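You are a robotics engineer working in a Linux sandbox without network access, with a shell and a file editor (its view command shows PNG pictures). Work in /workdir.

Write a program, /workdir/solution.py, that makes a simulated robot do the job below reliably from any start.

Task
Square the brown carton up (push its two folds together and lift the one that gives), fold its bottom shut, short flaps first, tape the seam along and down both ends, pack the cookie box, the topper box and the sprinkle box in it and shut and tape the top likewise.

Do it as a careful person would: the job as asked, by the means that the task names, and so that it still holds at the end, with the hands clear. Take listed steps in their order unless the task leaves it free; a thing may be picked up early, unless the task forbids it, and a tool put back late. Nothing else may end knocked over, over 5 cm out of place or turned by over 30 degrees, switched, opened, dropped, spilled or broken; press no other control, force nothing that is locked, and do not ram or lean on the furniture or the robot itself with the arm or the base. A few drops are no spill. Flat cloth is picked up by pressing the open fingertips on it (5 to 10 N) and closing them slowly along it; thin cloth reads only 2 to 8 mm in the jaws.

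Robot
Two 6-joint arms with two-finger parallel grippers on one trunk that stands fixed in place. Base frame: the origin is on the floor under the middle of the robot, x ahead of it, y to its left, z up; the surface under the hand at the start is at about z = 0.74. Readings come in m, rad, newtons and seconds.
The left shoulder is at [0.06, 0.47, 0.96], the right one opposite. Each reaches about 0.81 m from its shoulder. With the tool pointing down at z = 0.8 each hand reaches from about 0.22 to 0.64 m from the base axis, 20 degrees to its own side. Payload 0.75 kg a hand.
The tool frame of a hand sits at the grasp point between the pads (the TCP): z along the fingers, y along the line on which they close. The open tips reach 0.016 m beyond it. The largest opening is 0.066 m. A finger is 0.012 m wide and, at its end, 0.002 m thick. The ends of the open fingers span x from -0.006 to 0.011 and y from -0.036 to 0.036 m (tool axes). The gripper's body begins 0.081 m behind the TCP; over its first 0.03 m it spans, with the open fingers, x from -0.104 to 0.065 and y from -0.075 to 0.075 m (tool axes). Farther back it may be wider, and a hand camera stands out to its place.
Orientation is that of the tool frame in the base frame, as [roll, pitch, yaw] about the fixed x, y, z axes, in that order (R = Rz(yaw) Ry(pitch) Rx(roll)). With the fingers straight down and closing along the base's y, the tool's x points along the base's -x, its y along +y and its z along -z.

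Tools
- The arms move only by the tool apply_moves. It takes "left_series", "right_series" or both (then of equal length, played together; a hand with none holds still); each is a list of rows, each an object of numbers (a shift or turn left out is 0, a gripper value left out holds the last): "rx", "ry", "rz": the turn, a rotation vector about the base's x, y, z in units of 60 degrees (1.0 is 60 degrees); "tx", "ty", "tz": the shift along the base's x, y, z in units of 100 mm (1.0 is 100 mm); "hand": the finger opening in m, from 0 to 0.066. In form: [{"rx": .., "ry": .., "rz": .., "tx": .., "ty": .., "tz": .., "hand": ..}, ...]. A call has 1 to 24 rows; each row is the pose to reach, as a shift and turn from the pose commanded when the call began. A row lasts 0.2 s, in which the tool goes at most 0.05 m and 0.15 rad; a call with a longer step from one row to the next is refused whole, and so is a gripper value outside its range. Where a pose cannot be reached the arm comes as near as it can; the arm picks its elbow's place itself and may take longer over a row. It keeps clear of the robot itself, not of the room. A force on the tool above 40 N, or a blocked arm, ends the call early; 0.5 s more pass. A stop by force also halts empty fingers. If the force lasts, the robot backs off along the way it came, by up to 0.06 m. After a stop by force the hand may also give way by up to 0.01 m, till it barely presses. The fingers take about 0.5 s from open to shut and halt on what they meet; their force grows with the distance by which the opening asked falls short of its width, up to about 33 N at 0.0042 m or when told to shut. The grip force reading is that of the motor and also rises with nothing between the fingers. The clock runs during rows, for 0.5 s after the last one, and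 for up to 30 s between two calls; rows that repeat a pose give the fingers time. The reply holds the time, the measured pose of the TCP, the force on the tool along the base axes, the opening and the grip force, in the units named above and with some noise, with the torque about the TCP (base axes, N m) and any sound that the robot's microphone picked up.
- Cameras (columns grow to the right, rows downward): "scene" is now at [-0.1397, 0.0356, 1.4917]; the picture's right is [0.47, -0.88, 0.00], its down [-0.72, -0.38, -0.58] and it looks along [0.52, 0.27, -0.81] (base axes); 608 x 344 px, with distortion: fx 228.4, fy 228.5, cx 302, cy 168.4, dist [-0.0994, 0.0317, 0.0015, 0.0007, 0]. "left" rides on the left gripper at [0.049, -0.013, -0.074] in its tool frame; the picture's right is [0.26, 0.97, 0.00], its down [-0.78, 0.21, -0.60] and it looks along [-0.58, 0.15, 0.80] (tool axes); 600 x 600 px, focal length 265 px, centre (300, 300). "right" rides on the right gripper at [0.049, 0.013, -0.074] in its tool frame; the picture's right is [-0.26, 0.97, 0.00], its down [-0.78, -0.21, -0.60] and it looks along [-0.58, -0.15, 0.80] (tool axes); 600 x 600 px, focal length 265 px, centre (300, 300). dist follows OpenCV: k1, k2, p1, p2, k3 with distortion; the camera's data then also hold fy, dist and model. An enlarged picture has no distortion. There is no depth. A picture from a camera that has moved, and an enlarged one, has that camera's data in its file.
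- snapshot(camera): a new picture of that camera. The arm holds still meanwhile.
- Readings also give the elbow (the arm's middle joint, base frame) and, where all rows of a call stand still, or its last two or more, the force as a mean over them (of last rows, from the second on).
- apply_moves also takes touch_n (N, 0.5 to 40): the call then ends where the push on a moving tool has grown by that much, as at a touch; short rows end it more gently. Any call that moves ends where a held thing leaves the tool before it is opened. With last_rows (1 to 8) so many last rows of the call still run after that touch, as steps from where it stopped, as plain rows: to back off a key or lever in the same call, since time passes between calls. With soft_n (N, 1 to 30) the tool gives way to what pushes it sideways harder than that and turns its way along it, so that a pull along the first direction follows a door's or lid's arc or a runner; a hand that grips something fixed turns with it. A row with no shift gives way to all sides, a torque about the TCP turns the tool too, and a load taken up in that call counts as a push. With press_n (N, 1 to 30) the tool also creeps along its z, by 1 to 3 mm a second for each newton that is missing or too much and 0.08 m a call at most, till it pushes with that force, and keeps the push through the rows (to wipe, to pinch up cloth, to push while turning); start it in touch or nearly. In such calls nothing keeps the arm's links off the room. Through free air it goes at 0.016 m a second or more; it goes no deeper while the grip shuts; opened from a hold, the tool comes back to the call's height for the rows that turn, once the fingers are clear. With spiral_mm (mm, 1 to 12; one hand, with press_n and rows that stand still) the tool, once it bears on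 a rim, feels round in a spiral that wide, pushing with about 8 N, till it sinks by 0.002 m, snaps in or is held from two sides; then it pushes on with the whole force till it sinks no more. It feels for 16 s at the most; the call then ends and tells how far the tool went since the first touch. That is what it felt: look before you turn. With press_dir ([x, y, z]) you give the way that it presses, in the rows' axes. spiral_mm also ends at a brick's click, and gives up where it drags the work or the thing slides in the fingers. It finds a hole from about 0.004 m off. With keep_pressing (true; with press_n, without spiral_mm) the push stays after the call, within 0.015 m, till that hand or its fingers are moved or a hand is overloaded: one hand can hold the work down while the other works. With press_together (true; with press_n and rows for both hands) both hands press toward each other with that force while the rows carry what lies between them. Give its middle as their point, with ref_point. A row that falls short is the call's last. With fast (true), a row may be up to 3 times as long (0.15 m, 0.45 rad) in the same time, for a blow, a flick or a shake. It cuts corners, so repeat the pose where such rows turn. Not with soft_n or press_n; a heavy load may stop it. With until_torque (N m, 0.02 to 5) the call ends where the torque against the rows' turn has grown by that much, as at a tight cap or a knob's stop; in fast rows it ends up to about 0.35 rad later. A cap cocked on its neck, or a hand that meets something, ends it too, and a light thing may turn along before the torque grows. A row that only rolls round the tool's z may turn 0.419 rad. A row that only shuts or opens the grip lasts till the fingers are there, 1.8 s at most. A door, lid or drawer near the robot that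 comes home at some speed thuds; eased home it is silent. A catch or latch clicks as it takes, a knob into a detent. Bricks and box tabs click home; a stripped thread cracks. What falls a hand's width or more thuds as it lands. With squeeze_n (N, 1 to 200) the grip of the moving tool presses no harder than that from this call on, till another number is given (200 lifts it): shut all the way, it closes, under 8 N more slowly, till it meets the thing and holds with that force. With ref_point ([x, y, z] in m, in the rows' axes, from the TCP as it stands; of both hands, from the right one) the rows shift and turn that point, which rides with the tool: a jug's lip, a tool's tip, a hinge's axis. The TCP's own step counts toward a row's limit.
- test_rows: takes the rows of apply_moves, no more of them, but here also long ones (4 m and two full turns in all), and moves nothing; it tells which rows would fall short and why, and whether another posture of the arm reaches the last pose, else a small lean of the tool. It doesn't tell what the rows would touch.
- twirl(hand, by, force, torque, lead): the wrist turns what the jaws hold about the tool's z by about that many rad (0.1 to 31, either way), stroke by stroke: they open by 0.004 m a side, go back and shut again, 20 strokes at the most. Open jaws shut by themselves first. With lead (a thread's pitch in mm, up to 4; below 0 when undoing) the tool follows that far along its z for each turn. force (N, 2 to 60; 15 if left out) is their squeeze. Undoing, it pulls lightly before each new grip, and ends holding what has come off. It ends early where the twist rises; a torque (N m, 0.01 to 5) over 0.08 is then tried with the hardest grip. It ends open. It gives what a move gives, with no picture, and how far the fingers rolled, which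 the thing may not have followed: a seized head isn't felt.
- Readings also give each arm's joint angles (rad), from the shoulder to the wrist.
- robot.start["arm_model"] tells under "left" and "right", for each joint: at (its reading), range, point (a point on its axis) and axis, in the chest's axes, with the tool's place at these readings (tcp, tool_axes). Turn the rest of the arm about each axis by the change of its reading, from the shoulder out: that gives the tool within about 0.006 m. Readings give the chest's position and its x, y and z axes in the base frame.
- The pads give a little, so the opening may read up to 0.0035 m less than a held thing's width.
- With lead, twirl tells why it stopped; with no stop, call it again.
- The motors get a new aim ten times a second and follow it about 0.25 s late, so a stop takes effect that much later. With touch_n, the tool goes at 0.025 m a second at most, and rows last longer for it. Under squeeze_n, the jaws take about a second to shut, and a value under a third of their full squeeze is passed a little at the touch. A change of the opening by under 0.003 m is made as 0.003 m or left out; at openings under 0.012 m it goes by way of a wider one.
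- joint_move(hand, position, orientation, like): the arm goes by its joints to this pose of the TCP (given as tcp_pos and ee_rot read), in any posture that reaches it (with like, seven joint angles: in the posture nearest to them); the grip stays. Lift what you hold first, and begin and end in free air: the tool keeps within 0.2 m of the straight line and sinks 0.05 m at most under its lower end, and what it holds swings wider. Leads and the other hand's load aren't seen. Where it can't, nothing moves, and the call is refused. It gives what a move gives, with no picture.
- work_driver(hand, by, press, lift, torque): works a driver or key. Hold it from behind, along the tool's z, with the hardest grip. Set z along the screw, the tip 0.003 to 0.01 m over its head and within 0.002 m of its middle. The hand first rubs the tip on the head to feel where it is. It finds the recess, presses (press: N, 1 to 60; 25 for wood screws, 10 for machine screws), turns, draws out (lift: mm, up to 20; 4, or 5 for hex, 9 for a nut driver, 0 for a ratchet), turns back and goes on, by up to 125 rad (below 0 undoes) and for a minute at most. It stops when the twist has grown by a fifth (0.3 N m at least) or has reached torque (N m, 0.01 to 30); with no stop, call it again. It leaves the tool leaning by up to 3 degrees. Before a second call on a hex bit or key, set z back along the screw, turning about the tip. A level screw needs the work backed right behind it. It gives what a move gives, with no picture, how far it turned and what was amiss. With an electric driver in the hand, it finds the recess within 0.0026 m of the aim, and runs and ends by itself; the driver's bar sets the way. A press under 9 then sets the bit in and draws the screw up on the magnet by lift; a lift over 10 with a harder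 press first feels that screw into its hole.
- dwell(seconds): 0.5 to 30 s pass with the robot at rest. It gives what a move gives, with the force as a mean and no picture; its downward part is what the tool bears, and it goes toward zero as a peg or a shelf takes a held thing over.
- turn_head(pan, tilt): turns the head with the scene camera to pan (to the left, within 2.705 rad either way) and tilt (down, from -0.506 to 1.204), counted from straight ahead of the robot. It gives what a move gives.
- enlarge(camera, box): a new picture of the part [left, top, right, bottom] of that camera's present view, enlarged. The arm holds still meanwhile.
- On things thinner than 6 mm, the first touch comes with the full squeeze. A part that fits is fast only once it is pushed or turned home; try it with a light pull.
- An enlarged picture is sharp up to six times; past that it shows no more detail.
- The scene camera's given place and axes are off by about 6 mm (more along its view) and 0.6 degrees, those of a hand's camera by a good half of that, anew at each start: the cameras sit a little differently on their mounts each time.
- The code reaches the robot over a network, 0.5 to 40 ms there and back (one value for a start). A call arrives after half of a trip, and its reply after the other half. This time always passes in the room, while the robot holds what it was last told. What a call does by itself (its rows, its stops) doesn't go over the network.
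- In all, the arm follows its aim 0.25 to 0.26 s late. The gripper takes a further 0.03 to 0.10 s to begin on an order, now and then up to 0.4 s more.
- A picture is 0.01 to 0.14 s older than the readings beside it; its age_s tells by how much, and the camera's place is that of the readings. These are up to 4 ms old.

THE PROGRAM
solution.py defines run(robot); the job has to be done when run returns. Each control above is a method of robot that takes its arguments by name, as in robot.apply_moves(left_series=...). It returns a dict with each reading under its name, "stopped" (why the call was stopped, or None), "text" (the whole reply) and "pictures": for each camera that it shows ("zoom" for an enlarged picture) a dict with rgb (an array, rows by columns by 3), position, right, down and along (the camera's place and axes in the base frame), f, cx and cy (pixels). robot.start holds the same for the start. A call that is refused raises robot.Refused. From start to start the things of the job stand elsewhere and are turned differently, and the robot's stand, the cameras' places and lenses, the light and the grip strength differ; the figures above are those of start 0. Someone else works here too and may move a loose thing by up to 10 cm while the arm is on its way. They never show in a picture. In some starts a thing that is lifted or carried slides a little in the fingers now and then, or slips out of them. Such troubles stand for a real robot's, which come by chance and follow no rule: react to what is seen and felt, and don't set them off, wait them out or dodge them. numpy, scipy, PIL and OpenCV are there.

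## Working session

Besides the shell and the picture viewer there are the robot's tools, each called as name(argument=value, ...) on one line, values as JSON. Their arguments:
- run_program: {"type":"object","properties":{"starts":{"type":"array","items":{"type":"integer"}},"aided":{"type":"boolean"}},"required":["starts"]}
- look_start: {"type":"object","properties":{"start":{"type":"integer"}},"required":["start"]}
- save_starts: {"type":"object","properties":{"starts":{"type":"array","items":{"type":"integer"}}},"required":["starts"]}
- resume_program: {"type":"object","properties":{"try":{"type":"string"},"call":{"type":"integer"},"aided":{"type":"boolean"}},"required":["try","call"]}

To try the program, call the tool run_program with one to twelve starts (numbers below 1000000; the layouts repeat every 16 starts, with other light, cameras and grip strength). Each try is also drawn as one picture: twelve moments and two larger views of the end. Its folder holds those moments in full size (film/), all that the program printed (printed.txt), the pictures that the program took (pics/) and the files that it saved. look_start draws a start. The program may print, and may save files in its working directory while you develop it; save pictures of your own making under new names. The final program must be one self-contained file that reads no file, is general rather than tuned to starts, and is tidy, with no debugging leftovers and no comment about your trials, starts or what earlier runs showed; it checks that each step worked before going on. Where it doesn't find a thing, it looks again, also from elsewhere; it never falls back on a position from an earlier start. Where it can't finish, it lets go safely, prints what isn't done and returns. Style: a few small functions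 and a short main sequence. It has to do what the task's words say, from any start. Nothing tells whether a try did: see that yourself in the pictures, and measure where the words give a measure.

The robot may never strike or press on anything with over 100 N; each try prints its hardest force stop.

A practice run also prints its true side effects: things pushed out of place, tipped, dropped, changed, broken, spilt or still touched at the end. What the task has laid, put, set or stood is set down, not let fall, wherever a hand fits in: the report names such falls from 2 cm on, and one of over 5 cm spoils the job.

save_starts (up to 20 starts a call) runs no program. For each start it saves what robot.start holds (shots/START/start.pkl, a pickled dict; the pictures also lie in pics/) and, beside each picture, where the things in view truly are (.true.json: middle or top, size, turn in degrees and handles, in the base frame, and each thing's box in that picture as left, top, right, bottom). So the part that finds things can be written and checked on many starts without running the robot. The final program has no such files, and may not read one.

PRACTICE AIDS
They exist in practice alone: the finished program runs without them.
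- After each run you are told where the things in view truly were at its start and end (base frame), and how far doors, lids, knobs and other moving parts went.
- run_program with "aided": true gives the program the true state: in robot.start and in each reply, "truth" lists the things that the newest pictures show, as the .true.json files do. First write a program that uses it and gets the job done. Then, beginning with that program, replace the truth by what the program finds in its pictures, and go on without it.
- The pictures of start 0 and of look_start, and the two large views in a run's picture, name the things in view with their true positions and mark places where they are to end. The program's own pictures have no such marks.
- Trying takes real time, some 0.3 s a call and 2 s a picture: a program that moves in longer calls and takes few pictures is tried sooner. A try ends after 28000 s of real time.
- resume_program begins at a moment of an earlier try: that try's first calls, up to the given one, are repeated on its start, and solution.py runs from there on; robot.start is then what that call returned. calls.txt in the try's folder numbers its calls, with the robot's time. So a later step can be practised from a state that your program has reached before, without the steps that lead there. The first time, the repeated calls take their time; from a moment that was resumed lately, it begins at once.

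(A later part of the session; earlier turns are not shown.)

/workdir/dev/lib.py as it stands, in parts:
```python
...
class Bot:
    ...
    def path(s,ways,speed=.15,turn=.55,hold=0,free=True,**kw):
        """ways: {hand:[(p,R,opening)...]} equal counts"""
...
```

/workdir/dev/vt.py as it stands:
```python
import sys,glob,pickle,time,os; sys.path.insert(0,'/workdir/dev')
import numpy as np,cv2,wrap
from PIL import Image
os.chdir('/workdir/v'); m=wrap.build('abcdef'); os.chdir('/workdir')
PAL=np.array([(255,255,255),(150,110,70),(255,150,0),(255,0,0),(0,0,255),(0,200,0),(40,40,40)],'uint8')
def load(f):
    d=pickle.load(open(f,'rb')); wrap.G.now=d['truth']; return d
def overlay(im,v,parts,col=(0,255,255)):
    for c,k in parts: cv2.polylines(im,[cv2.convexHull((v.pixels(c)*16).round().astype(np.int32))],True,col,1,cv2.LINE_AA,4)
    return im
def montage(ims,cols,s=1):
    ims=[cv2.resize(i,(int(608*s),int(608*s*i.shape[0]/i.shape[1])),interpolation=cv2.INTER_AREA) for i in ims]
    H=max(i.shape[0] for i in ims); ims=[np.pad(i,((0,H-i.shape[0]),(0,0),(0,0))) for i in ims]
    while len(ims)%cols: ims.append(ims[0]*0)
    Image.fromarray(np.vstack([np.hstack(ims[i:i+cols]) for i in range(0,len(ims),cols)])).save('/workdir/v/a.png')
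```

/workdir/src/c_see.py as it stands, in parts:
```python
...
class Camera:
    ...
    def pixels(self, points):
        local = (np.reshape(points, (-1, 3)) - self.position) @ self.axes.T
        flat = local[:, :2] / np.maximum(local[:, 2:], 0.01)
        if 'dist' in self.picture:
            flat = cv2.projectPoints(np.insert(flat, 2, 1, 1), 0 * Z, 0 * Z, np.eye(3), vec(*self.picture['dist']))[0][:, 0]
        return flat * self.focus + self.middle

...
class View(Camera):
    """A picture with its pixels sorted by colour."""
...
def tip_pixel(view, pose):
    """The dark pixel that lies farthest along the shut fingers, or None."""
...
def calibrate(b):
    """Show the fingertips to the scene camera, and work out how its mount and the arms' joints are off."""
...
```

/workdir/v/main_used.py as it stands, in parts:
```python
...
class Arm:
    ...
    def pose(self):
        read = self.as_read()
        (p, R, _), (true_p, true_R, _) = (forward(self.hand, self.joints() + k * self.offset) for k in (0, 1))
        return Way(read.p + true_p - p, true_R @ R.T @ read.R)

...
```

```bash
cd /workdir; cat src/f_top.py src/g_main.py; cat dev/sol_main.py; cat dev/build.py; cat /tmp/p.py
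```

```text
# ---------------------------------------------------------------- turning over and packing

def lay_on_end(b, carton):
    """Lift the carton between two fingertips near one end, so that it swings round, and lower it on the other end."""
    def finger(hand, along, height, angle, squeeze=0.0, gap=0.0):
        side = SIDE[hand]
        R = rot(X, side * 12) @ rot(Y, angle + 180 * (side < 0)) @ rot(X, -side * 90)
        point = carton.at(along, side * (HALF_WIDTH + 0.002 + gap), TABLE + height - carton.c[2])
        return tip(point, carton.R @ R @ DOWN, 0, carton.R @ vec(0, -side * squeeze, 0))

    def play(*stops, **how):
        b.both(lambda hand: [finger(hand, *stop) for stop in stops], **how)

    for hand in SIDE:
        b.jump(hand, finger(hand, -0.06, 0.19, 0, gap=0.06), wrist_up=hand == 'right')
    play((-0.06, 0.12, 0, 0, 0.03))
    play((-0.06, 0.12, 0), (-0.06, 0.12, 0, 11), speed=0.05, touching=True)
    note(b, 'squeezed')
    play((-0.04, 0.19, 25, 11), (0.0, 0.25, 55, 11), speed=0.1, touching=True)
    note(b, 'lifted')
    play((0.03, 0.25, 100, 11), speed=0.1, touching=True)
    note(b, 'rolled')
    play((0.04, 0.2, 92, 11), (0.04, 0.173, 90, 11), (0.04, 0.165, 90, 5), speed=0.06, touching=True)
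    note(b, 'lowered')
    play((0.04, 0.165, 90, 0, 0.03), (0.04, 0.27, 70, 0, 0.09))
    b.park()
    b.at['carton'] = Spot(vec(*carton.at(0.04, 0)[:2], ON_END), carton.yaw)


def stand_on_bottom(b, carton):
    """Take the carton, which lies on its end, by a long flap and stand it on its taped bottom."""
    goal = packing_place(b)
    swing = ((0.1, ON_END + 0.02, 5), (0.5, ON_END + 0.035, 35), (0.9, ON_END, 65), (1, ON_BOTTOM + 0.02, 90))
    tip_up(b, carton, {'right': vec(-0.105, -HALF_WIDTH, 0)}, swing, goal)
    b.at['carton'] = goal


def splay_long_flaps(b):
    """Bend both long flaps outwards, so that a hand gets down into the carton. The left one is pinched, which steadies it."""
    sight = bring(b, packing_place(b), 0.025 + 0.02 * b.tries, 7 + 5 * b.tries, 'upright')
    carton, start = sight.spot, sight.flaps[0] if sight.flaps[0] < -12 else 0

    def finger(angle, rho=0.055, off=-0.007, effort=0.0):
        return tip(on_flap(carton, -Y, angle, rho, off), leaning(carton, -Y, 10 - angle / 8) @ rot(Z, 90), 0,
                   effort * crease_push(carton, -Y, angle, rho))

    def pinched(angle):
        return pinching(carton, 'left', min(start, angle * 0.85), push=crease_push(carton, Y, angle, 0.058))

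    pinch(b, 'left', pinched(0))
    b.go('right', Way(finger(0, 0.13, 0.05).p, carton.R @ DOWN, 0), finger(0, 0.105, -0.02))
    b.go('right', finger(0, 0.055, -0.02), speed=0.1)
    note(b, 'inside')
    angles = (0, -10, -20, -35, -50, -65, -80, -95)
    b.move({'left': [pinched(angle) for angle in angles], 'right': [finger(angle, effort=1) for angle in angles]},
           speed=0.07, hold=15, touching=True)
    note(b, 'splayed')
    b.move({'left': [pinching(carton, 'left', angle) for angle in (-65, -50)], 'right': [finger(-65), finger(-45, 0.06, -0.02)]},
           speed=0.1, touching=True)
    unpinch(b, 'left')
    b.go('right', finger(-35, 0.13, -0.02))
    b.lift(0.08, 'left')
    b.park()
    b.splay = 45
    if max(find_carton(b, 'upright').flaps) > -28:
        raise Trouble('a long flap does not stay out')


# For each box: its place along the carton, what it stands on, and how the hand leans to keep off the near flap.
FLOOR = -0.042
SLOTS = {'cookie box': (-0.048, 0, 15), 'topper box': (0.02, 0, 0), 'sprinkle box': (-0.042, 0.038, 12)}
GRIP_DEPTH = 0.003


def pick_up(b, name):
    def grasping(box):
        R = reaching(hand, box.c) @ rot(Z, -wrap(box.yaw - heading(box.c - SHOULDER[hand]), 180))
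        return Way(box.c + Z * (BOXES[name][2] / 2 - GRIP_DEPTH), R, OPEN)

    hand = nearer_hand(b.at[name].c)
    b.go(hand, *[moved(grasping(b.at[name]), up * Z) for up in (0.13, 0.05)])
    if not (box := close_look(b, hand, name)):
        raise Trouble(f'the {name} is no longer where it was')
    grasp = grasping(box)
    R = grasp.R
    b.go(hand, moved(grasp, -0.03 * R[:, 2]))
    b.go(hand, moved(grasp, -0.011 * R[:, 2]), speed=0.05, touching=True)
    note(b, 'astride')
    if b.arm[hand].lag()[2] < -0.005:
        raise Trouble(f'a finger meets the top of the {name}')
    b.go(hand, grasp, speed=0.05, touching=True)
    b.grip(hand, 0, 15)
    note(b, 'gripped')
    if abs(b.arm[hand].gap() - BOXES[name][1] + 0.001) > 0.005:
        raise Trouble(f'the {name} is not between the fingers')
    b.put_down = lambda: (b.lift(0.1, hand), b.go(hand, *[moved(grasp, up * Z, 0) for up in (0.2, 0.02, 0.001)], touching=True)), hand
    b.go(hand, moved(b.arm[hand].want, 0.06 * Z), Way(box.c + 0.21 * Z - 0.08 * unit(box.c - SHOULDER[hand]) * vec(1, 1, 0),
                                                      outward(hand, box.c)))
    return hand


def over_carton(b, hand, x, y, z, lean=0, gap=None):
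    carton = b.at['carton']
    return Way(carton.at(x, SIDE[hand] * y, z), carton.R @ rot(Y, lean) @ rot(Z, -90 * SIDE[hand]) @ DOWN, gap)


def put_in(b, hand, name):
    (along, base, lean), (_, width, height) = SLOTS[name], BOXES[name]

    def over(x, y, bottom, lean=0):
        way = over_carton(b, hand, x, y, bottom + height / 2, lean)
        return moved(way, -way.R[:, 2] * (height / 2 - GRIP_DEPTH))

    b.go(hand, over(0, 0.2, 0.125), over(0, 0.08, 0.125), over(0, 0.012, 0.075))
    note(b, 'over')
    rest = FLOOR + base + width / 2 * sin(lean)
    b.go(hand, over(along / 3, 0, 0.06), over(along / 2, 0, rest + 0.035, lean / 2), over(along, 0, rest + 0.012, lean), speed=0.1)
    b.put_down = None
    b.go(hand, over(along, 0, rest - 0.001, lean), speed=0.04, touching=True)
    note(b, 'set down')
    b.grip(hand, min(OPEN, width + 0.012))
    b.go(hand, over(along + 0.03 * sin(lean), 0, rest + 0.03, lean), speed=0.12)


def is_packed(b, hand, name):
    """Look into the carton with a hand that is in it or parked."""
    if b.arm[hand].want.p[2] > 1:
        b.go(hand, over_carton(b, hand, 0, 0.09, 0.16, gap=OPEN))
    b.go(hand, over_carton(b, hand, 0, 0.02, 0.11), speed=0.12)
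    packed = seen_inside(b, hand, name)
    b.go(hand, over_carton(b, hand, 0, 0.09, 0.16))
    b.park(hand)
    return packed


def pack(b, name):
    bring(b, packing_place(b), 0.05 + 0.01 * b.tries, 14 + 3 * b.tries, 'upright')
    if not (b.tries and is_packed(b, 'left', name)):
        find(b, name)
        make_room(b, [name], [(b.at['carton'], PACKING_ROOM - 0.015)], PICKING_REACH + 0.035)
        hand = pick_up(b, name)
        put_in(b, hand, name)
        if not is_packed(b, hand, name):
            raise Trouble(f'the {name} is not seen in the carton')
    del b.at[name]


def shut_top(b):
    """Fold the short flaps; the far one is bent far in so that it stays, the near one is held till a long flap covers it."""
    carton = bring(b, packing_place(b), 0.035 + 0.01 * b.tries, 8 + 3 * b.tries, 'upright', 'half shut').spot

    def finger(hand, angle, rho, lean, off=0.008, effort=0.0):
        out = -SIDE[hand] * X
        sideways = np.interp(angle, (20, 80), (40, 25)) if hand == 'right' else -25
        R = carton.R @ rot(Y, -SIDE[hand] * lean) @ rot(X, sideways) @ DOWN
        return tip(on_flap(carton, out, angle, rho, off, 0.025), R, 0, effort * crease_push(carton, out, angle, rho))

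    b.both(lambda hand: [finger(hand, 0, 0.105, 2, 0.03), finger(hand, 0, 0.05, 10, 0.026)])
    b.both(lambda hand: [finger(hand, angle, 0.05, 12, 0.008 - angle / 25000, 1) for angle in (0, 10, 20, 35, 50, 65, 80, 95)],
           speed=0.07, touching=True)
    note(b, 'short shut')
    b.go('left', b.arm['left'].want._replace(load=wrench(-8 * Z, 0 * Z)), touching=True)
    b.braced('right', finger('right', 115, 0.043, 8, 0.005, 1), finger('right', 138, 0.038, 5, 0.007, 1),
             finger('right', 160, 0.034, 4, 0.008, 1.3), speed=0.06)
    b.call('dwell', seconds=8)
    note(b, 'far tucked')
    b.expect_near(0.025, 'a short flap does not go down')
    b.braced('right', finger('right', 130, 0.035, 5), finger('right', 90, 0.045, 5, 0.02), finger('right', 90, 0.05, 0, 0.09))
    note(b, 'far free')
    fold_long_flap(b, carton, 'right', HOLD_AT + 0.04, -60)
    b.go('left', moved(b.arm['left'].want, 0.02 * Z), moved(b.arm['left'].want, carton.R @ vec(0, 0.04, 0.1)))
    fold_long_flap(b, carton, 'left', HOLD_AT, -60)
    take_over(b, carton)


def taping_place(b):
    """Where the gun gets down both ends of the carton although it stands low: as far right as the lying gun allows."""
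    floor = grid(np.linspace(-END, END, 9), np.linspace(-HALF_WIDTH, HALF_WIDTH, 7), 0)
    for y in np.arange(-0.05, 0.03, 0.005):
        spot = Spot(vec(0.501, y, ON_BOTTOM), np.interp(y, (-0.05, 0), (-49, -43)))
        if clearance((spot.c + floor @ spot.R.T)[..., :2], gun_zones(b.gun_home)).min() > 0.015:
            break
    return spot


def slide_shut(b):
    """Slide the carton, its flaps held shut, to where it is taped."""
    goal = taping_place(b)
    for _ in range(4):
        carton = find_carton(b, 'top shut').spot
        if carton.near(goal, 0.009, 3):
            return
        hold_shut(b, carton)
        held = {'left': b.arm['left'].want, 'right': on_long_flap(carton, 'right', 0.07, push=-8 * Z)}

        def sliding(hand, share, effort=0.45):
            way, spot = held[hand], carton.toward(goal, share)
            local = (way.p - carton.c) @ carton.R
            pull = effort * (2 - way.load[2]) * unit(goal.at(*local) - way.p)
            return Way(spot.at(*local), spot.R @ carton.R.T @ way.R, way.gap, way.load + wrench(pull, 0 * Z))

        b.go('right', moved(held['right'], carton.R @ vec(0, -0.04, 0.08)), moved(held['right'], 0.015 * Z))
        b.go('right', held['right'], speed=0.06, touching=True)
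        b.both(lambda hand: [sliding(hand, share) for share in (0, 0.25, 0.5, 0.75, 1)] + [sliding(hand, 1, 0)],
               speed=0.06, touching=True)
        note(b, 'slid')
        b.go('right', moved(b.arm['right'].want, 0.015 * Z), moved(b.arm['right'].want, goal.R @ vec(0, -0.04, 0.08)))
        b.park('right')
    raise Trouble('the carton does not slide to where it is taped')


# ---------------------------------------------------------------- the job

def let_go(b):
    """Put down what is still carried, open the fingers and take the hands away, but for one that holds the flaps shut."""
    if b.put_down and any(b.arm[hand].gap() > 0.001 for hand in b.put_down[1:]):
        b.put_down[0]()
    b.put_down = None
    hands = ['right'] if b.holding else list(SIDE)
    for hand in hands:
        if b.arm[hand].gap() > 0.001:
            b.grip(hand, min(OPEN, b.arm[hand].gap() + 0.014))
    for height, hand in product((0.05, 0.2), hands):
        b.lift(np.clip(1.0 - b.arm[hand].want.p[2], 0, height), hand)
    b.park(*hands)


def attempt(b, step, *arguments):
    """Try a step till it works, and tell whether it did."""
    for b.tries in range(5):
        try:
            if b.tries:
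                let_go(b)
            step(b, *arguments)
            return True
        except (Trouble, b.robot.Refused) as trouble:
            print('Trouble:', trouble)
            note(b, 'trouble')
    return False


JOB = (
    ('find the things', survey),
    ('square the carton up', open_carton),
    ('stand it bottom up', turn_carton, stand_on_flaps, 'tube', 'open'),
    ('fold the short bottom flaps', tuck_bottom_flaps),
    ('fold the long bottom flaps', shut_bottom),
    ('tape the bottom', seal, 'bottom shut'),
    ('put the gun down', tidy_gun),
    ('lay the carton on its end', turn_carton, lay_on_end, 'bottom shut', 'on end'),
    ('stand it on its bottom', turn_carton, stand_on_bottom, 'on end', 'upright'),
    ('spread the long top flaps', splay_long_flaps),
    *[(f'pack the {name}', pack, name) for name in BOXES],
    ('fold the top flaps', shut_top),
    ('slide the carton out', slide_shut),
    ('tape the top', seal, 'top shut'),
    ('put the gun back', tidy_gun),
)


def run(robot):
    b = Bench(robot)
    for number, (_, *step) in enumerate(JOB):
        if not attempt(b, *step):
            b.holding = False
            attempt(b, let_go)
            print('Not done:', '; '.join(what for what, *_ in JOB[number:]))
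            return
    print('The carton is packed and taped.')
import sys; sys.path.insert(0,'/workdir/dev')
import wrap,warnings
warnings.filterwarnings('ignore')
STOP='end'
DISPLACE={50:'sprinkle',52:'shut2'}
NAMES='survey open stand tuck shut tape gun flip upright splay cookie topper sprinkle shut2 slide tape2 gun2'.split()
def run(robot):
    m=wrap.build('abcdefg'); wrap.hook(m)
    def att(n,f,*a):
        def g(b):
            if DISPLACE.get(wrap.startno())==n:
                p=m.packing_place(b); m.attempt(b,m.bring,m.Spot(p.c+m.vec(0,-.03,0),-45),.03,8,'upright'); print('displaced')
            if not m.attempt(b,f,*a): b.holding=False; m.attempt(b,m.let_go); raise m.Trouble('gave up')
        return g
    wrap.play(robot,m,[(n,att(n,*s[1:])) for n,s in zip(NAMES,m.JOB)]+[('end',None)],STOP)
"""writes the final self-contained file"""
import glob,re,sys,ast
src=''.join(open(f).read() for f in sorted(glob.glob('/workdir/src/*.py')))
out=[l for l in src.split('\n') if not re.match(r'\s*(note|seen)\(',l)]
s='\n'.join(out)
s=re.sub(r'JOINT_RANGE = .*\n.*\n','',s)
ast.parse(s)
open(sys.argv[1] if len(sys.argv)>1 else '/workdir/solution.py','w').write(s); print(len(s.split('\n')),'lines')
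import sys; sys.path.insert(0,'/workdir/dev')
from vt import *
import types,inspect
from multiprocessing import Pool
src=open('/workdir/src/c_see.py').read()
tp=src[src.index('def tip_pixel'):src.index('def calibrate(b)')]
old="(view.light < -1) & (view.colour == DARK)"
B="view.light + np.maximum(0, view.tint.max(-1))"
V={'new':''}
def job(r):
    fs=[glob.glob(f'{r}/see/{k:03d}_survey_z.pkl') for k in range(5,16,2)]
    if not all(fs): return None
    ds=[load(f[0]) for f in fs]; o=r[5:]; out={}
    for name,e in V.items():
        pass
        it=iter(ds); b=types.SimpleNamespace(arm={},mount={}); res={}
        def both(*a,**k):
            b.d=next(it); b.arm={h:m.Arm(h,b.d['read']) for h in m.SIDE}
        b.both=both; m.scene_view=lambda b,*a:m.View(b.d['pic'],np.zeros(6))
        m.seen=lambda b,n,v,q:res.update(v=v,q=[np.linalg.norm(x) for x in q])
        try: m.calibrate(b)
        except m.Trouble: pass
        d=load(glob.glob(f'{r}/see/017_survey_z.pkl')[0]); 
        # pixel error of true things
        cam=m.View(d['pic'],res['v'][:6]); t=d['truth']['red tape gun']; b.at={'gun':m.Spot(t['centre'],t['yaw'])}; b.right_end=-.5; m.seen=lambda *a:None; errs=[]
        for n in('sprinkle box','topper box'):
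            s=m.match(b,cam,n); t=d['truth'].get(n)
            if s and t: errs.append(np.linalg.norm((s.c-t['centre'])[:2]))
        for k,h in ((19,'left'),(20,'right')):
            d=load(glob.glob(f'{r}/see/{k:03d}_survey_*.pkl')[0]); v=m.View(d['pic'],np.zeros(6)); p=m.Arm(h,d['read']).pose(); px=m.tip_pixel(v,p)
            o+=' %s'%(None if px is None else np.round((v.pixels(p.p+p.R@m.SEEN_TIP)[0]-px)/v.per_metre(p.p)*1000).astype(int))
        o+=' '+' '.join(l.split('tip@')[1].split(' ',1)[1].strip() for l in open(r+'/log.txt') if 'tip@' in l)
        out[name]=(np.sum(np.array(res['q'])>.004)+12-len(res['q']),min(.03,np.mean(errs)))
    return o,out
rs=list({r[-2:]:r for r in sorted(glob.glob('runs/06[4-9]_*')+glob.glob('runs/071_*'))}.values())
R=[x for x in Pool(2).map(job,rs) if x]
for o,out in R:
  if 1: print(o,' '.join('%s:%d,%.1f'%(k,v[0],v[1]*1000) for k,v in out.items()))
for k in V: print(k,np.mean([out[k] for o,out in R],0)*(1,1000))
```

```bash
cd /workdir; sed -i "s/t=d\['truth'\]\['red tape gun'\]; b.at={'gun':m.Spot(t\['centre'\],t\['yaw'\])}/t=d['truth'].get('red tape gun'); b.at={'gun':m.Spot(t['centre'],t['yaw'])} if t else {}/" /tmp/p.py; time python /tmp/p.py 2>&1 | tail -50; cat dev/ed.py dev/dry1.py dev/dry4.py
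```

```text
068_start43 [2 4] [-2  3] [2 4] [-2 3] new:0,3.1
069_start22 [0 0] [2 4] [0 0] [3 4] new:0,9.0
071_start24 [0 4] [-2  2] [0 4] [-2 2] new:0,2.0
071_start29 [6 3] [-2  2] [4 -6] [-2 2] new:0,30.0
066_start32 [-2  3] [-3  4] [-2 3] [-3 4] new:0,2.8
071_start39 [2 4] [2 4] [2 4] [2 4] new:0,3.5
066_start41 [-1  2] [-2  5] [-1 2] [-2 5] new:0,2.2
071_start44 [3 1] [1 3] [3 1] [1 3] new:0,7.5
068_start40 [2 2] [1 3] [2 2] [1 3] new:0,3.3
068_start45 [6 7] [2 9] [6 7] [2 9] new:0,30.0
069_start34 [3 3] [0 2] [3 3] [0 2] new:0,5.4
071_start42 [ 0 -1] [2 4] [0 -2] [2 4] new:0,4.2
069_start46 [2 2] [0 5] [2 2] [0 5] new:1,17.8
071_start47 [-1  2] [2 6] [-1 2] [2 6] new:0,5.9
069_start49 [4 3] [-1  4] [1 1] [-1 4] new:0,4.3
069_start55 [4 6] [-4  4] [4 6] [-4 4] new:0,1.9
069_start59 [2 5] [2 7] [2 5] [2 7] new:0,4.0
071_start13 [1 5] [1 5] [3 3] [1 5] new:0,30.0
071_start50 [0 4] [0 4] [0 4] [0 4] new:0,5.9
071_start51 [5 8] [0 2] [5 8] [0 2] new:0,5.4
071_start52 [3 3] [1 6] [3 3] [1 6] new:0,3.8
071_start53 [1 1] [1 5] [1 1] [1 5] new:0,7.4
071_start54 [0 6] [-2  6] [0 6] [-2 6] new:0,10.5
new [0.043 8.703]
def sub(f,a,b):
    f='/workdir/'+f; s=open(f).read(); assert s.count(a)==1,(a,s.count(a)); open(f,'w').write(s.replace(a,b))
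def cut(f,a,b,new):
    """replace from the start of a up to (not including) b"""
    f='/workdir/'+f; s=open(f).read(); assert s.count(a)==1,(a,s.count(a)); i=s.index(a); j=s.index(b,i+1) if b else len(s); open(f,'w').write(s[:i]+new+s[j:])
from dry import *
def top(b):
    return m.taping_place(b)
def seal(b): W.gap['g']=.022; b.bare=list(m.TAPING); m.seal(b,'x'); W.gap.clear()
cases('splay',m.packing_place,m.splay_long_flaps)
def st(b): b.splay=45; m.shut_top(b)
cases('shut_top',m.packing_place,st,.022,7)
cases('shut_bottom',m.work_place,m.shut_bottom,.012)
cases('tape',m.work_place,seal,.012)
cases('tape2',top,seal,.007,3)
report()
from dry import *
import dry
def pts(hand,q):
    p,R,J=m.forward(hand,q); sh=m.SHOULDER[hand]; a=-m.SIDE[hand]*q[0]
    el=sh+m.turn(m.Z*a)@m.turn(m.Y*q[1])@(m.UPPER_ARM*m.vec(np.sin(m.CRANK),0,np.cos(m.CRANK))); wr=p-m.WRIST*R[:,2]
    P=[(el+(wr-el)*s,.035) for s in np.linspace(0,1,8)]+[(wr+(p-wr)*s,.035) for s in (.2,.4)]
    P+=[(p+R@m.vec(*v),r) for v,r in (((0,.06,-.097),.02),((0,-.06,-.097),.02),((.05,0,-.085),.025),((-.085,0,-.1),.025),((0,0,-.03),.015))]
    return np.array([x for x,_ in P]),np.array([r for _,r in P])
def clear(ql,qr):
    (A,a),(B,b)=pts('left',ql),pts('right',qr); D=np.linalg.norm(A[:,None]-B,axis=-1)-a[:,None]-b; i=np.unravel_index(D.argmin(),D.shape); return D.min(),i
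def cut(c,lean,x=-.025,st=None):
    w=m.holding_gun(c.at(-m.OUTSIDE+x,0.006,.005),c.yaw+4,90-lean); s=(st or m.steady)(c)
    return clear(m.inverse('left',s.p,s.R)[0],m.inverse('right',w.p,w.R)[1])
if __name__=='__main__':
  for c in ((.507,-.064,-54),(.507,-.05,-49),(.505,-.055,-52),(.513,-.063,-52),(.485,0,-44),(.503,-.065,-42),(.503,-.03,-42)):
    print(c,[(l,round(cut(m.Spot(m.vec(c[0],c[1],.79),c[2]),l)[0],3),tuple(map(int,cut(m.Spot(m.vec(c[0],c[1],.79),c[2]),l)[1]))) for l in (60,45,38,30)])
  c=m.Spot(m.vec(.37,.01,.864),-27); print('bottom',[(l,round(cut(c,l)[0],3)) for l in (60,45,38,30)])
real	0m34.992s
user	1m5.549s
sys	0m0.836s
```

```bash
cd /workdir; sed -i "s/b.right_end=-.5;/b.right_end=(t['centre'][1]-.11) if t else -.35;/; s/errs.append(np.linalg.norm((s.c-t\['centre'\])\[:2\]))/errs.append(np.linalg.norm((s.c-t['centre'])[:2])); o+=' %s'%np.round((s.c-t['centre'])[:2]*1000).astype(int)/" /tmp/p.py; python /tmp/p.py 2>&1 | cut -c1-100; grep -h "calibration@" -A0 runs/071_start{13,29}/log.txt | cut -c1-300; cat dev/dry.py
```

```text
068_start43 [-2 -3] [2 1] [2 4] [-2  3] [2 4] [-2 3] new:0,3.0
069_start22 [9 0] [9 5] [0 0] [2 4] [0 0] [3 4] new:0,9.5
071_start24 [ 0 -1] [-4  3] [0 4] [-2  2] [0 4] [-2 2] new:0,3.0
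071_start29 [-1 -3] [ 3 -2] [6 3] [-2  2] [4 -6] [-2 2] new:0,3.5
066_start32 [ 0 -2] [3 2] [-2  3] [-3  4] [-2 3] [-3 4] new:0,2.8
071_start39 [-5 -1] [-3  3] [2 4] [2 4] [2 4] [2 4] new:0,4.6
066_start41 [-3 -3] [2 0] [-1  2] [-2  5] [-1 2] [-2 5] new:0,2.6
071_start44 [2 4] [ 1 10] [3 1] [1 3] [3 1] [1 3] new:0,7.5
068_start40 [-3  1] [-5  2] [2 2] [1 3] [2 2] [1 3] new:0,4.2
068_start45 [ 3 -4] [ 6 -1] [6 7] [2 9] [6 7] [2 9] new:0,5.4
069_start34 [ 3 -1] [5 5] [3 3] [0 2] [3 3] [0 2] new:0,4.9
071_start42 [5 1] [0 4] [ 0 -1] [2 4] [0 -2] [2 4] new:0,4.7
069_start46 [18  0] [17  6] [2 2] [0 5] [2 2] [0 5] new:1,18.2
071_start47 [6 2] [0 6] [-1  2] [2 6] [-1 2] [2 6] new:0,5.7
069_start49 [3 0] [3 5] [4 3] [-1  4] [1 1] [-1 4] new:0,4.2
069_start55 [-2 -3] [1 0] [4 6] [-4  4] [4 6] [-4 4] new:0,2.2
069_start59 [-3 -3] [4 0] [2 5] [2 7] [2 5] [2 7] new:0,3.9
071_start13 [ 3 -3] [ 8 -1] [1 5] [1 5] [3 3] [1 5] new:0,6.2
071_start50 [5 1] [3 7] [0 4] [0 4] [0 4] [0 4] new:0,6.0
071_start51 [-2  4] [-3  6] [5 8] [0 2] [5 8] [0 2] new:0,5.5
071_start52 [-1 -4] [-1 -3] [3 3] [1 6] [3 3] [1 6] new:0,3.8
071_start53 [8 3] [6 3] [1 1] [1 5] [1 1] [1 5] new:0,7.5
071_start54 [8 1] [11  5] [0 6] [-2  6] [0 6] [-2 6] new:0,10.3
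new [0.043 5.62 ]
"""kinematic dry run of steps over a range of places: worst wrist reach, elbow, joint limits, keep-out"""
import sys,os,types,itertools; sys.path.insert(0,'/workdir/dev')
import numpy as np,wrap
os.chdir('/tmp'); m=wrap.build('abcdefg'); np.set_printoptions(precision=3,suppress=True,linewidth=170)
JR=np.array([[-3.054, 3.054], [-1.815, 1.2217], [0.035, 3.107],[-3.054, 3.054], [-1.8326, 2.199], [-3.054, 3.054]])
m.note=lambda b,t,*a: setattr(W,'tag',t); m.seen=lambda *a:None
W=types.SimpleNamespace(worst={},tag='',case=None,gap={})
def rec(k,v,way):
    key=(W.step,k)
    if v>W.worst.get(key,(-9,))[0]: W.worst[key]=(v,W.tag,W.case,way.p)
lead=m.Arm.lead
def lead2(a,way,q=None):
    r=lead(a,way,q); q=a.q; h=a.hand[0]; wr=way.p-m.WRIST*way.R[:,2]
    rec(h+' wrist',np.linalg.norm(wr-m.SHOULDER[a.hand])-.585,way)
    if h=='l': rec('l elbow',.47-.3059*np.sin(q[1]+.1974)*np.sin(q[0])-.53,way)
    rec(h+' limit',.03-min((q-JR[:,0]).min(),(JR[:,1]-q).min()),way); rec(h+' sing',.2-abs(q[4]),way)
    wr=r.p-m.WRIST*r.R[:,2]; rec(h+' wristlow',np.interp(wr[0],(.17,.19,.21,.23,.26),(.865,.85,.835,.825,.7))-wr[2],way)
    for s in(-1,1):
        p=r.p+r.R@m.vec(0,s*.075,-.097); rec(h+' rail',min(.2-p[0],.83-p[2]),way); rec(h+' railtable',.79-(way.p+way.R@m.vec(0,s*.075,-.097))[2],way)
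    return r
m.Arm.lead=lead2; m.Arm.pose=lambda a:a.want; m.Arm.gap=lambda a:W.gap.get('g',.003)
m.Bench.call=lambda b,*a,**k:{}; m.Bench.expect_near=lambda *a:None
def reset(a):
    a.want=a.aim=m.Way(m.vec(.3,.4*m.SIDE[a.hand],1.04),m.DOWN); a.q=m.inverse(a.hand,a.want.p,a.want.R)[0]; a.sense=np.zeros(6)
m.Arm.reset=reset
def bench(edge,gun):
    b=m.Bench(types.SimpleNamespace(start={})); b.edge=edge; b.gun_home=b.at['gun']=m.Spot(m.vec(gun[0],gun[1],.769),gun[2]); b.gun_out=False; b.rips=9; return b
def report():
    for k,v in sorted(W.worst.items()):
        if v[0]>-.004: print(k,'%.3f'%v[0],*v[1:])
m.find_carton=lambda b,*s:m.Sight(s[0],b.at['carton'],0,(-b.splay,-b.splay),1)
m.bring=lambda b,g,d,a,*s:m.find_carton(b,*s)
m.find=lambda b,n:b.at[n]; m.close_look=lambda b,h,n:b.at[n]; m.seen_inside=lambda *a:True; m.scene_view=m.hand_view=lambda *a:None; m.shows_tape=lambda *a:True
m.find_roller=lambda b,p,G:(p+b.at['carton'].R@m.vec(.009*(G[2,0]>-.5),0,0),G)
def feel(r,push,gap): r.stop[:2]+=gap*m.unit(push)[::2]; r.go(r.stop,push=push)
m.Roller.feel=feel
LAY=[(.212,(.415,-.276,-1)),(.3,(.54,-.333,7)),(.24,(.539,-.26,26)),(.216,(.412,-.208,0)),(.29,(.45,-.21,10))]
def cases(step,place,f,d=.015,a=4):
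    for (edge,gun),(dx,dy,da) in itertools.product(LAY,((0,0,0),(d,d,a),(d,d,-a),(-d,d,0),(-d,-d,a),(d,-d,0))):
        b=bench(edge,gun); p=place(b); b.at['carton']=m.Spot(p.c+m.vec(dx,dy,0),p.yaw+da); W.step,W.tag,W.case=step,'',(edge,gun[1],dx,dy,da); f(b)
```

```bash
cd /workdir; grep -h -A3 "calibration" runs/069_start46/log.txt | cut -c1-400 | head; grep -h "box@" runs/069_start46/log.txt | head -4; cat dev/vt.py; sed -n 1,80p dev/wrap.py
```

```text
import sys,glob,pickle,time,os; sys.path.insert(0,'/workdir/dev')
import numpy as np,cv2,wrap
from PIL import Image
os.chdir('/workdir/v'); m=wrap.build('abcdef'); os.chdir('/workdir')
PAL=np.array([(255,255,255),(150,110,70),(255,150,0),(255,0,0),(0,0,255),(0,200,0),(40,40,40)],'uint8')
def load(f):
    d=pickle.load(open(f,'rb')); wrap.G.now=d['truth']; return d
def overlay(im,v,parts,col=(0,255,255)):
    for c,k in parts: cv2.polylines(im,[cv2.convexHull((v.pixels(c)*16).round().astype(np.int32))],True,col,1,cv2.LINE_AA,4)
    return im
def montage(ims,cols,s=1):
    ims=[cv2.resize(i,(int(608*s),int(608*s*i.shape[0]/i.shape[1])),interpolation=cv2.INTER_AREA) for i in ims]
    H=max(i.shape[0] for i in ims); ims=[np.pad(i,((0,H-i.shape[0]),(0,0),(0,0))) for i in ims]
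    while len(ims)%cols: ims.append(ims[0]*0)
    Image.fromarray(np.vstack([np.hstack(ims[i:i+cols]) for i in range(0,len(ims),cols)])).save('/workdir/v/a.png')
"""dev wrapper: builds the program from src/, with truth stubs, checkpoints and logs"""
import os,re,glob,pickle,time,types,sys,json,traceback
import numpy as np
np.set_printoptions(precision=3,suppress=True,linewidth=170)
def build(parts):
    m=types.ModuleType('main'); sys.modules['main']=m
    src=''.join(open(f).read() for f in sorted(glob.glob('/workdir/src/*.py')) if os.path.basename(f)[0] in parts)
    open('main_used.py','w').write(src); exec(compile(src,'main_used.py','exec'),m.__dict__); return m
def startno(): return int(re.search(r'start(\d+)',os.getcwd()).group(1))
G=types.SimpleNamespace(L={},pic='zoom',n=0,truth={},t0=time.time(),last=None,k=0,cam=None)
def T(): return G.truth
def hook(m):
    orig=m.Bench.call
    def call(b,tool,**k):
        class R:
            def __getattr__(s,name):
                def f(**kk):
                    r=getattr(real,name)(**kk); G.n+=1; G.last=r if 'clock' in r else G.last
                    if 'truth' in r:
                        G.now={t['name'].replace('brown carton','c'):t for t in r['truth']}; G.truth.update(G.now)
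                    odd={a:v for a,v in r.items() if not a.startswith(('left_','right_','chest','head')) and a not in('truth','pictures','stopped','text','clock') and 'allow a turn' not in a and 'stop' not in a}
                    if odd.get('heard') in('rip',): odd.pop('heard')
                    if (odd or r['stopped']) and name not in('enlarge','snapshot'): print('  !!',G.n,str(r['stopped'])[:120],str(odd)[:260])
                    if name in('enlarge','snapshot'):
                        G.pic,pic=list(r['pictures'].items())[0]
                        pickle.dump(dict(pic=pic,truth=G.now if 'truth' in r else {},tag=G.tag,read={a:v for a,v in G.last.items() if a.startswith(('left_','right_'))},args=kk,mount={k:v.copy() for k,v in b.mount.items()},off={h:a.offset.copy() for h,a in b.arm.items()},at={n:(x.c,x.yaw) for n,x in b.at.items()}),open(f'see/{G.n:03d}_{G.tag}_{G.pic[0]}.pkl','wb'))
                    return r
                return f
        real=b.robot; b.robot=R()
        try: return orig(b,tool,**k)
        finally: b.robot=real
    lead=m.Arm.lead
    def lead2(a,way,q=None):
        r=lead(a,way,q); q=a.q; w=np.linalg.norm(way.p-m.WRIST*way.R[:,2]-m.SHOULDER[a.hand]); ey=.47-.3059*np.sin(q[1]+.1974)*np.sin(q[0])
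        bad='elbow %.3f'%ey if a.hand=='left' and ey>.53 else 'wrist %.3f'%w if w>.585 else 'limit %s'%q if min((q-m.JOINT_RANGE[:,0]).min(),(m.JOINT_RANGE[:,1]-q).min())<.02 else 'sing %s'%q if abs(q[4])<.2 else None
        if bad and G.warn!=(G.n,a.hand): G.warn=G.n,a.hand; print('  ??',G.n+1,a.hand,bad,way.p)
        return r
    m.Arm.lead=lead2; G.warn=0
    m.Bench.call=call; G.tag='x'; G.now={}
    m.note=lambda b,tag,*a: note(m,b,tag,*a); m.seen=lambda b,*a: seen(m,b,*a)
def cframe():
    """centre and axes (right->left wall, front->back, bottom->top)"""
    from scipy.spatial.transform import Rotation as Rot
    A=np.array; mm=[];t=[]; N=G.now; th=90
    for k in('left','right','back'):
        if f'c {k} wall' in N: th=N[f'c {k} wall']['now']; th=180-th if k=='back' else th
    d=A([-np.cos(np.radians(th)),np.sin(np.radians(th)),0])
    W={'front':-.0765*d,'back':.0765*d,'left':A([.1115,0,0]),'right':A([-.1115,0,0])}
    for k,p in W.items():
        for e,s in(('bottom',-1),('top',1)):
            f=N.get(f'c {k} {e} flap')
            if f: mm.append(p+A([0,0,s*(.048 if k in('front','back') else .0445)])); t.append(f['pivot'])
        f=N.get(f'c {k} wall')
        if f: mm.append(p); t.append(f['centre'])
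    if len(t)<3: return None
    mm=A(mm);t=A(t); r,e=Rot.align_vectors(t-t.mean(0),mm-mm.mean(0))
    return t.mean(0)-r.apply(mm.mean(0)),r.as_matrix(),th
def true_gun(m,b):
    from scipy.spatial.transform import Rotation as Rot
    t=G.truth['red tape gun']; R=b.arm['right'].pose().R; c=np.array(t['centre']); v=c-t['handles'][0]
    return c,Rot.align_vectors([m.unit(v),-R[:,1]],[m.unit(m.vec(.0934,.017,0)),m.Y],weights=[1,1])[0].as_matrix()
def note(m,b,tag,extra=''):
    o=f'[{G.n} {G.last["clock"]:.0f}s] {tag}:'
    o+=' '+' '.join(sorted(k[2].upper()*(k[2:6]=='back')+k[2]*(k[2:6]!='back')+k.split()[2][0]+'%.0f'%t['now'] for k,t in G.now.items() if 'now' in t and abs(t['now'])>.7))
    f=cframe()
    if f: o+=f' c={np.round(f[0]*1000).astype(int)} y{(m.heading(f[1][:,1])+45)%180-135:.0f} t{np.degrees(np.arccos(min(1,abs(f[1][2,2])))):.0f}'
    for h,a in b.arm.items():
        if abs(a.want.p[1])<.399 or a.want.p[2]<1.03: o+=f' {h[0]}{np.round(a.lag()*1000).astype(int)}w{a.gap()*1000:.0f}'
    if tag in('astride','gripped'):
        for n in m.BOXES:
            for h,a in b.arm.items():
                if n in G.now and np.linalg.norm(a.pose().p-G.now[n]['centre'])<.05: o+=f" {n[:3]}{np.round((G.now[n]['centre']-a.pose().p)@a.pose().R*1000,1)}"
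    if tag in('over','set down','upright','far free') and f:
        k=true_carton(m,b.at['carton'])
        for n in m.BOXES:
            if n in G.now: p=(np.array(G.now[n]['centre'])-k.c)@k.R*1000; o+=f' {n[:3]}{np.round(p).astype(int)}' if abs(p[1])<80 else ''
    if hasattr(extra,'stop') and 'red tape gun' not in G.truth: r=extra; extra=''; o=f'[{G.n}] {tag} {np.round(r.stop*(1000,1000,1)).astype(int)} lag{np.round(r.lag()*1000).astype(int)} sh{np.round(r.shift*1000).astype(int)} {b.heard[:9]}'
    if hasattr(extra,'stop'):
        r=extra; c,G_=true_gun(m,b); f=cframe(); r.carton=b.at['carton']; k=true_carton(m,r.carton); p=(c+G_@m.ROLLER-k.c)@k.R*1000; a=b.arm['right']; tq=np.dot(a.reading['right_wrist_torque'],k.R[:,1])
        o=f'[{G.n}] {tag} {np.round(r.stop*(1000,1000,1)).astype(int)} true{np.round(p).astype(int)} cant{np.round(np.degrees(G_[:,2]@k.R)[[0,2]]).astype(int)} lag{np.round(r.lag()*1000).astype(int)} sh{np.round(r.shift*1000).astype(int)}{r.aside*1000:+.0f} Tq{tq:.2f} w{a.gap()*1000:.1f} c{np.round((k.c-r.carton.c)*1000).astype(int)}{k.yaw-r.carton.yaw:.0f} {b.heard[:9]} g{np.round((np.array(G.truth['red tape gun']['handles'][0])-a.pose().p)@a.pose().R*1000).astype(int)}'; extra=''
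```

```bash
cd /workdir; ls runs/069_start46 | head -20; head -c 1800 runs/069_start46/log.txt; sed -n 80,140p dev/wrap.py
```

```text
calls.txt
film
film.png
log.txt
main_used.py
pics
printed.txt
see
solution.py
st
== survey call 0 t=0 rt=0
 see[15] calibr cam[-0.2 0. -0. ][-8 -6 6] L[-0.4 -0.1 -0.1 1.9 -1.2] R[0.5 -0.5 0.3 2.3 -2.6] miss[1 3 0 2 1 2 1 0 1 13 0 2]
 see[17] gun [403 -305]22 q0.88 err[8 1]-3.1
 see[17] flat [444 65]41 q0.98 err[8 -3]-0.0
 see[17] cookie [332 357]106 q0.91 err[1 -8]-0.1
 see[17] topper [683 391]60 q0.83 err[-8 10]-1.4
 see[17] sprink [691 -229]98 q0.80 err[-2 -10]-3.1
 see[19] roll@left -1.8 q0.97
 see[19] tip@left [2 2]
 see[20] roll@right -2.1 q0.98
 see[20] tip@right [0 5]
== open call 21 t=27 rt=61
 see[22] topper [683 391]60 q0.83 err[-8 10]-1.4
[24 30s] pressed: lw2 c=[437 61 747] y-85 t90 l[3 -1 -2]w0 
[25 33s] drawn: lw2 c=[437 60 738] y41 t90 l[0 1 -2]w0 
 see[28] cookie [336 477]128 q0.92 err[-3 -9]0.8
 see[28] topper [683 391]60 q0.83 err[-8 10]-1.4
[30 40s] pressed: lw2 c=[437 61 749] y-35 t88 l[2 1 -2]w0 
[31 42s] drawn: lw2 c=[437 61 749] y-35 t88 l[2 -6 -3]w0 
 see[34] topper [627 475]64 q0.83 err[-10 10]-3.8
[36 51s] pressed: Bw178 lw2 c=[437 61 748] y-29 t89 r[-2 1 -6]w0 
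[37 54s] drawn: Bw178 lw2 c=[437 61 748] y40 t90 r[-2 -4 -5]w0 
 see[40] topper [627 473]64 q0.82 err[-8 11]-3.9
 see[40] sprink [553 -193]96 q0.82 err[-1 -8]-4.0
[42 61s] pressed: Bw178 lw2 c=[437 62 748] y41 t90 l[5 -4 3]w0 r[0 3 -3]w0 
[43 64s] drawn: Bw178 lw2 c=[415 55 748] y8 t90 l[-7 -4 2]w0 r[-1 3 -1]w0 
 see[46] flat [423 56]7 q0.98 err[8 0]-0.2
 see[46] topper [627 473]64 q0.82 err[-8 11]-3.9
[48 72s] pressed: Bw178 lw2 c=[415 54 748] y7 t90 l[4 -3 0]w0 r[4 5 0]w0 
[49 74s] drawn: Bw178 lw2 c=[408 61 748] y0 t90 l[0 -6 2]w0 r[-1 3 -1]w0 
 see[52] flat [415 63]0 q0.98 err[8 1]-0.6
 see[52] topper [627 473]64 q0.82 err[-8 11]-3.9
[57 86s] edge: Bw178 lw2 c=[407 63 748] y-0 t90 l[1 3 0]w0 r[0 -3 -1]w0 up 6.4 8.9 out -3.0 -3.5
[58 89s] opened 35: Bw142 lw38 c=        o=f'[{G.n}] {tag} {np.round(r.stop*(1000,1000,1)).astype(int)} true{np.round(p).astype(int)} cant{np.round(np.degrees(G_[:,2]@k.R)[[0,2]]).astype(int)} lag{np.round(r.lag()*1000).astype(int)} sh{np.round(r.shift*1000).astype(int)}{r.aside*1000:+.0f} Tq{tq:.2f} w{a.gap()*1000:.1f} c{np.round((k.c-r.carton.c)*1000).astype(int)}{k.yaw-r.carton.yaw:.0f} {b.heard[:9]} g{np.round((np.array(G.truth['red tape gun']['handles'][0])-a.pose().p)@a.pose().R*1000).astype(int)}'; extra=''
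    print(re.sub(r'\[ +','[',re.sub(' +',' ',o)),extra)
def true_carton(m,old):
    f=cframe()
    if f is None: return old
    return m.Spot(f[0],old.yaw+m.wrap(m.heading(f[1][:,0])-old.yaw,180))
def zoom(m,b,P,half,tag):
    G.tag=tag
    if G.cam is None: G.cam=b.call('snapshot',camera='scene')['pictures']['scene']
    c=G.cam; d=P-c['position']; z=d@c['along']; x,y=d@c['right']/z,d@c['down']/z; r2=x*x+y*y; g=1+c['dist'][0]*r2+c['dist'][1]*r2*r2
    u,v=c['cx']+c['f']*x*g,c['cy']+c['f']*y*g; h=half*c['f']/z; H,W=c['rgb'].shape[:2]; w=h*W/H
    return b.call('enlarge',camera='scene',box=[int(max(0,u-w)),int(max(0,v-h)),int(min(W,u+w)),int(min(H,v+h))])
def wrist(m,b,h,tag): G.tag=tag; return b.call('snapshot',camera=h)
def true_flat(m):
    i=G.truth['c inside']; a=i['yaw']; c=m.vec(*i['top'])+m.rot(m.Z,a+90)@m.vec(.0415,-.075,0); return m.Spot(m.vec(c[0],c[1],.74),a+90)
def seen(m,b,name,v,q):
    I=lambda x:str(np.round(np.array(x)*1000).astype(int)); t=G.truth; o=None
    if name=='calibration': o='cam%s%s L%s R%s miss%s'%(np.degrees(v[:3]).round(1),I(v[3:6]),np.degrees(v[6:11]).round(1),np.degrees(v[12:17]).round(1),I([np.linalg.norm(x) for x in q]))
    elif name=='tip': o=I(v)
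    elif name=='roll': o='%.1f q%.2f'%(v,q)
    elif name=='tape': o=str(np.round(v*100).astype(int))
    elif name=='inside': o='%.3f'%v
    elif name=='roller':
        o='%s %.0f %.0f q%.2f'%(I(v[:2]),v[2],v[3],q)
        if 'red tape gun' in t: c,G_=true_gun(m,b); o='err%s '%I((np.append(v[:2],0)-c-G_@m.ROLLER)[:2]@b.at['carton'].R[:2,:2])+o[o.index(']')+1:]
    elif name=='carton':
        f=cframe(); o='%s %s %.0f skew%.0f fl%.0f,%.0f q%.2f'%(v.state,I(v.spot.c[:2]),v.spot.yaw,v.skew,*v.flaps,q)
        if f: o+=' err%s%.1f'%(I((v.spot.c-f[0])[:2]),m.wrap(v.spot.yaw-m.heading(f[1][:,0] if v.state!='on end' else f[1][:,1]),90))
    else:
        o='%s%.0f%s q%.2f'%(I(v[:2]),v[2],['','B','E'][v[3]],q)
        if t:
            k=true_flat(m) if name=='flat' else t['red tape gun' if name=='gun' else name]; k=k if name=='flat' else m.Spot(k['centre'],k['yaw'])
            e=m.vec(*v[:2])-k.c[:2]; a=m.wrap(v[2]-k.yaw,360 if name=='gun' else 180); o+=' err%s%.1f'%(I(e@k.R[:2,:2]),a)
            old=G.L.get(name); G.L[name]=k
            if old and old.near(k,.002,1) and G.pic=='zoom' and np.linalg.norm(e)<.01 and abs(a)<5 and q>.75: return
    print(re.sub(r'\[ +','[',re.sub(' +',' ',f'  see[{G.n}] {name[:6]}{"" if G.pic=="zoom" else "@"+G.pic} {o}')))
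    if name=='carton' and G.now: note(m,b,v.state)
def play(robot,m,steps,stop=None):
    os.makedirs('st',exist_ok=True); os.makedirs('see',exist_ok=True); out=sys.stdout; sys.stdout=open('log.txt','w',buffering=1)
    b=m.Bench(robot); G.last=robot.start; first=0
    G.now={t['name'].replace('brown carton','c'):t for t in robot.start.get('truth',[])}; G.truth.update(G.now)
    key=lambda r:(round(r['clock'],1),tuple(np.round(r['left_tcp_pos'],2)),tuple(np.round(r['right_tcp_pos'],2)))
    if robot.start['clock']>0:
        best=None
        for f in sorted(glob.glob(f'/workdir/runs/*_start{startno()}/st/*.ck')):
            if os.getcwd() in f: continue
            d=pickle.load(open(f,'rb'))
            e=abs(d['key'][0]-robot.start['clock'])+20*np.abs(np.subtract(d['key'][1:],key(robot.start)[1:])).sum()
            if best is None or e<=best[0]: best=e,f,d
        e,f,d=best; print('resumed',f[14:],'%.2f'%e)
        b.__dict__.update(d['b']); G.n=d['n']; G.truth={**d['truth'],**G.now}; G.cam=d['cam']
        for a in b.arm.values(): a.reading=robot.start
        first=[s[0] for s in steps].index(d['next']) if d['next'] in [s[0] for s in steps] else 0
    def save(name):
        st={k:v for k,v in b.__dict__.items() if k not in('robot','put_down')}
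        for a in b.arm.values(): a.reading={k:v for k,v in a.reading.items() if k not in('pictures','truth','text')}
        r=st.get('r')
        if r: r.b=None
        pickle.dump(dict(b=st,n=G.n,truth=G.truth,cam=G.cam,next=name,key=key(G.last)),open(f'st/{G.n:03d}_{name}.ck','wb'))
    for name,f in steps[first:]:
        save(name); G.tag=name
```

```bash
cd /workdir; cat > /tmp/p2.py <<'E'
import sys; sys.path.insert(0,'/workdir/dev')
from vt import *
import types
r=sys.argv[1]
ds=[load(glob.glob(f'{r}/see/{k:03d}_survey_z.pkl')[0]) for k in range(5,16,2)]
ims=[]
for d in ds:
    v=m.View(d['pic'],np.zeros(6)); im=d['pic']['rgb'].copy()
    for h in m.SIDE:
        p=m.Arm(h,d['read']).pose(); px=m.tip_pixel(v,p); e=v.pixels(p.p+p.R@m.SEEN_TIP)[0]
        cv2.circle(im,tuple(map(int,e)),3,(0,255,0),1)
        if px is not None: cv2.circle(im,tuple(map(int,px)),4,(255,0,255),1)
    ims.append(im)
montage(ims,2,1.2)
it=iter(ds); b=types.SimpleNamespace(arm={},mount={}); res={}
def both(*a,**k):
    b.d=next(it); b.arm={h:m.Arm(h,b.d['read']) for h in m.SIDE}
b.both=both; m.scene_view=lambda b,*a:m.View(b.d['pic'],np.zeros(6))
m.seen=lambda b,n,v,q:print(np.degrees(v[:3]).round(2),v[3:6]*1000,np.degrees(v[6:11]).round(1),np.degrees(v[12:17]).round(1),np.round([np.linalg.norm(x)*1000 for x in q],1))
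m.calibrate(b)
E
python /tmp/p2.py runs/069_start46
```

```text
[-0.44  0.1   0.31] [-5.667 -5.472  4.94 ] [-0.4 -0.2 -0.4  1.9 -1.3] [-0.1 -0.2 -0.3  2.1 -1.6] [0.5 0.7 0.8 1.  0.8 0.3 1.  1.2 0.3 0.5 0.8]
```

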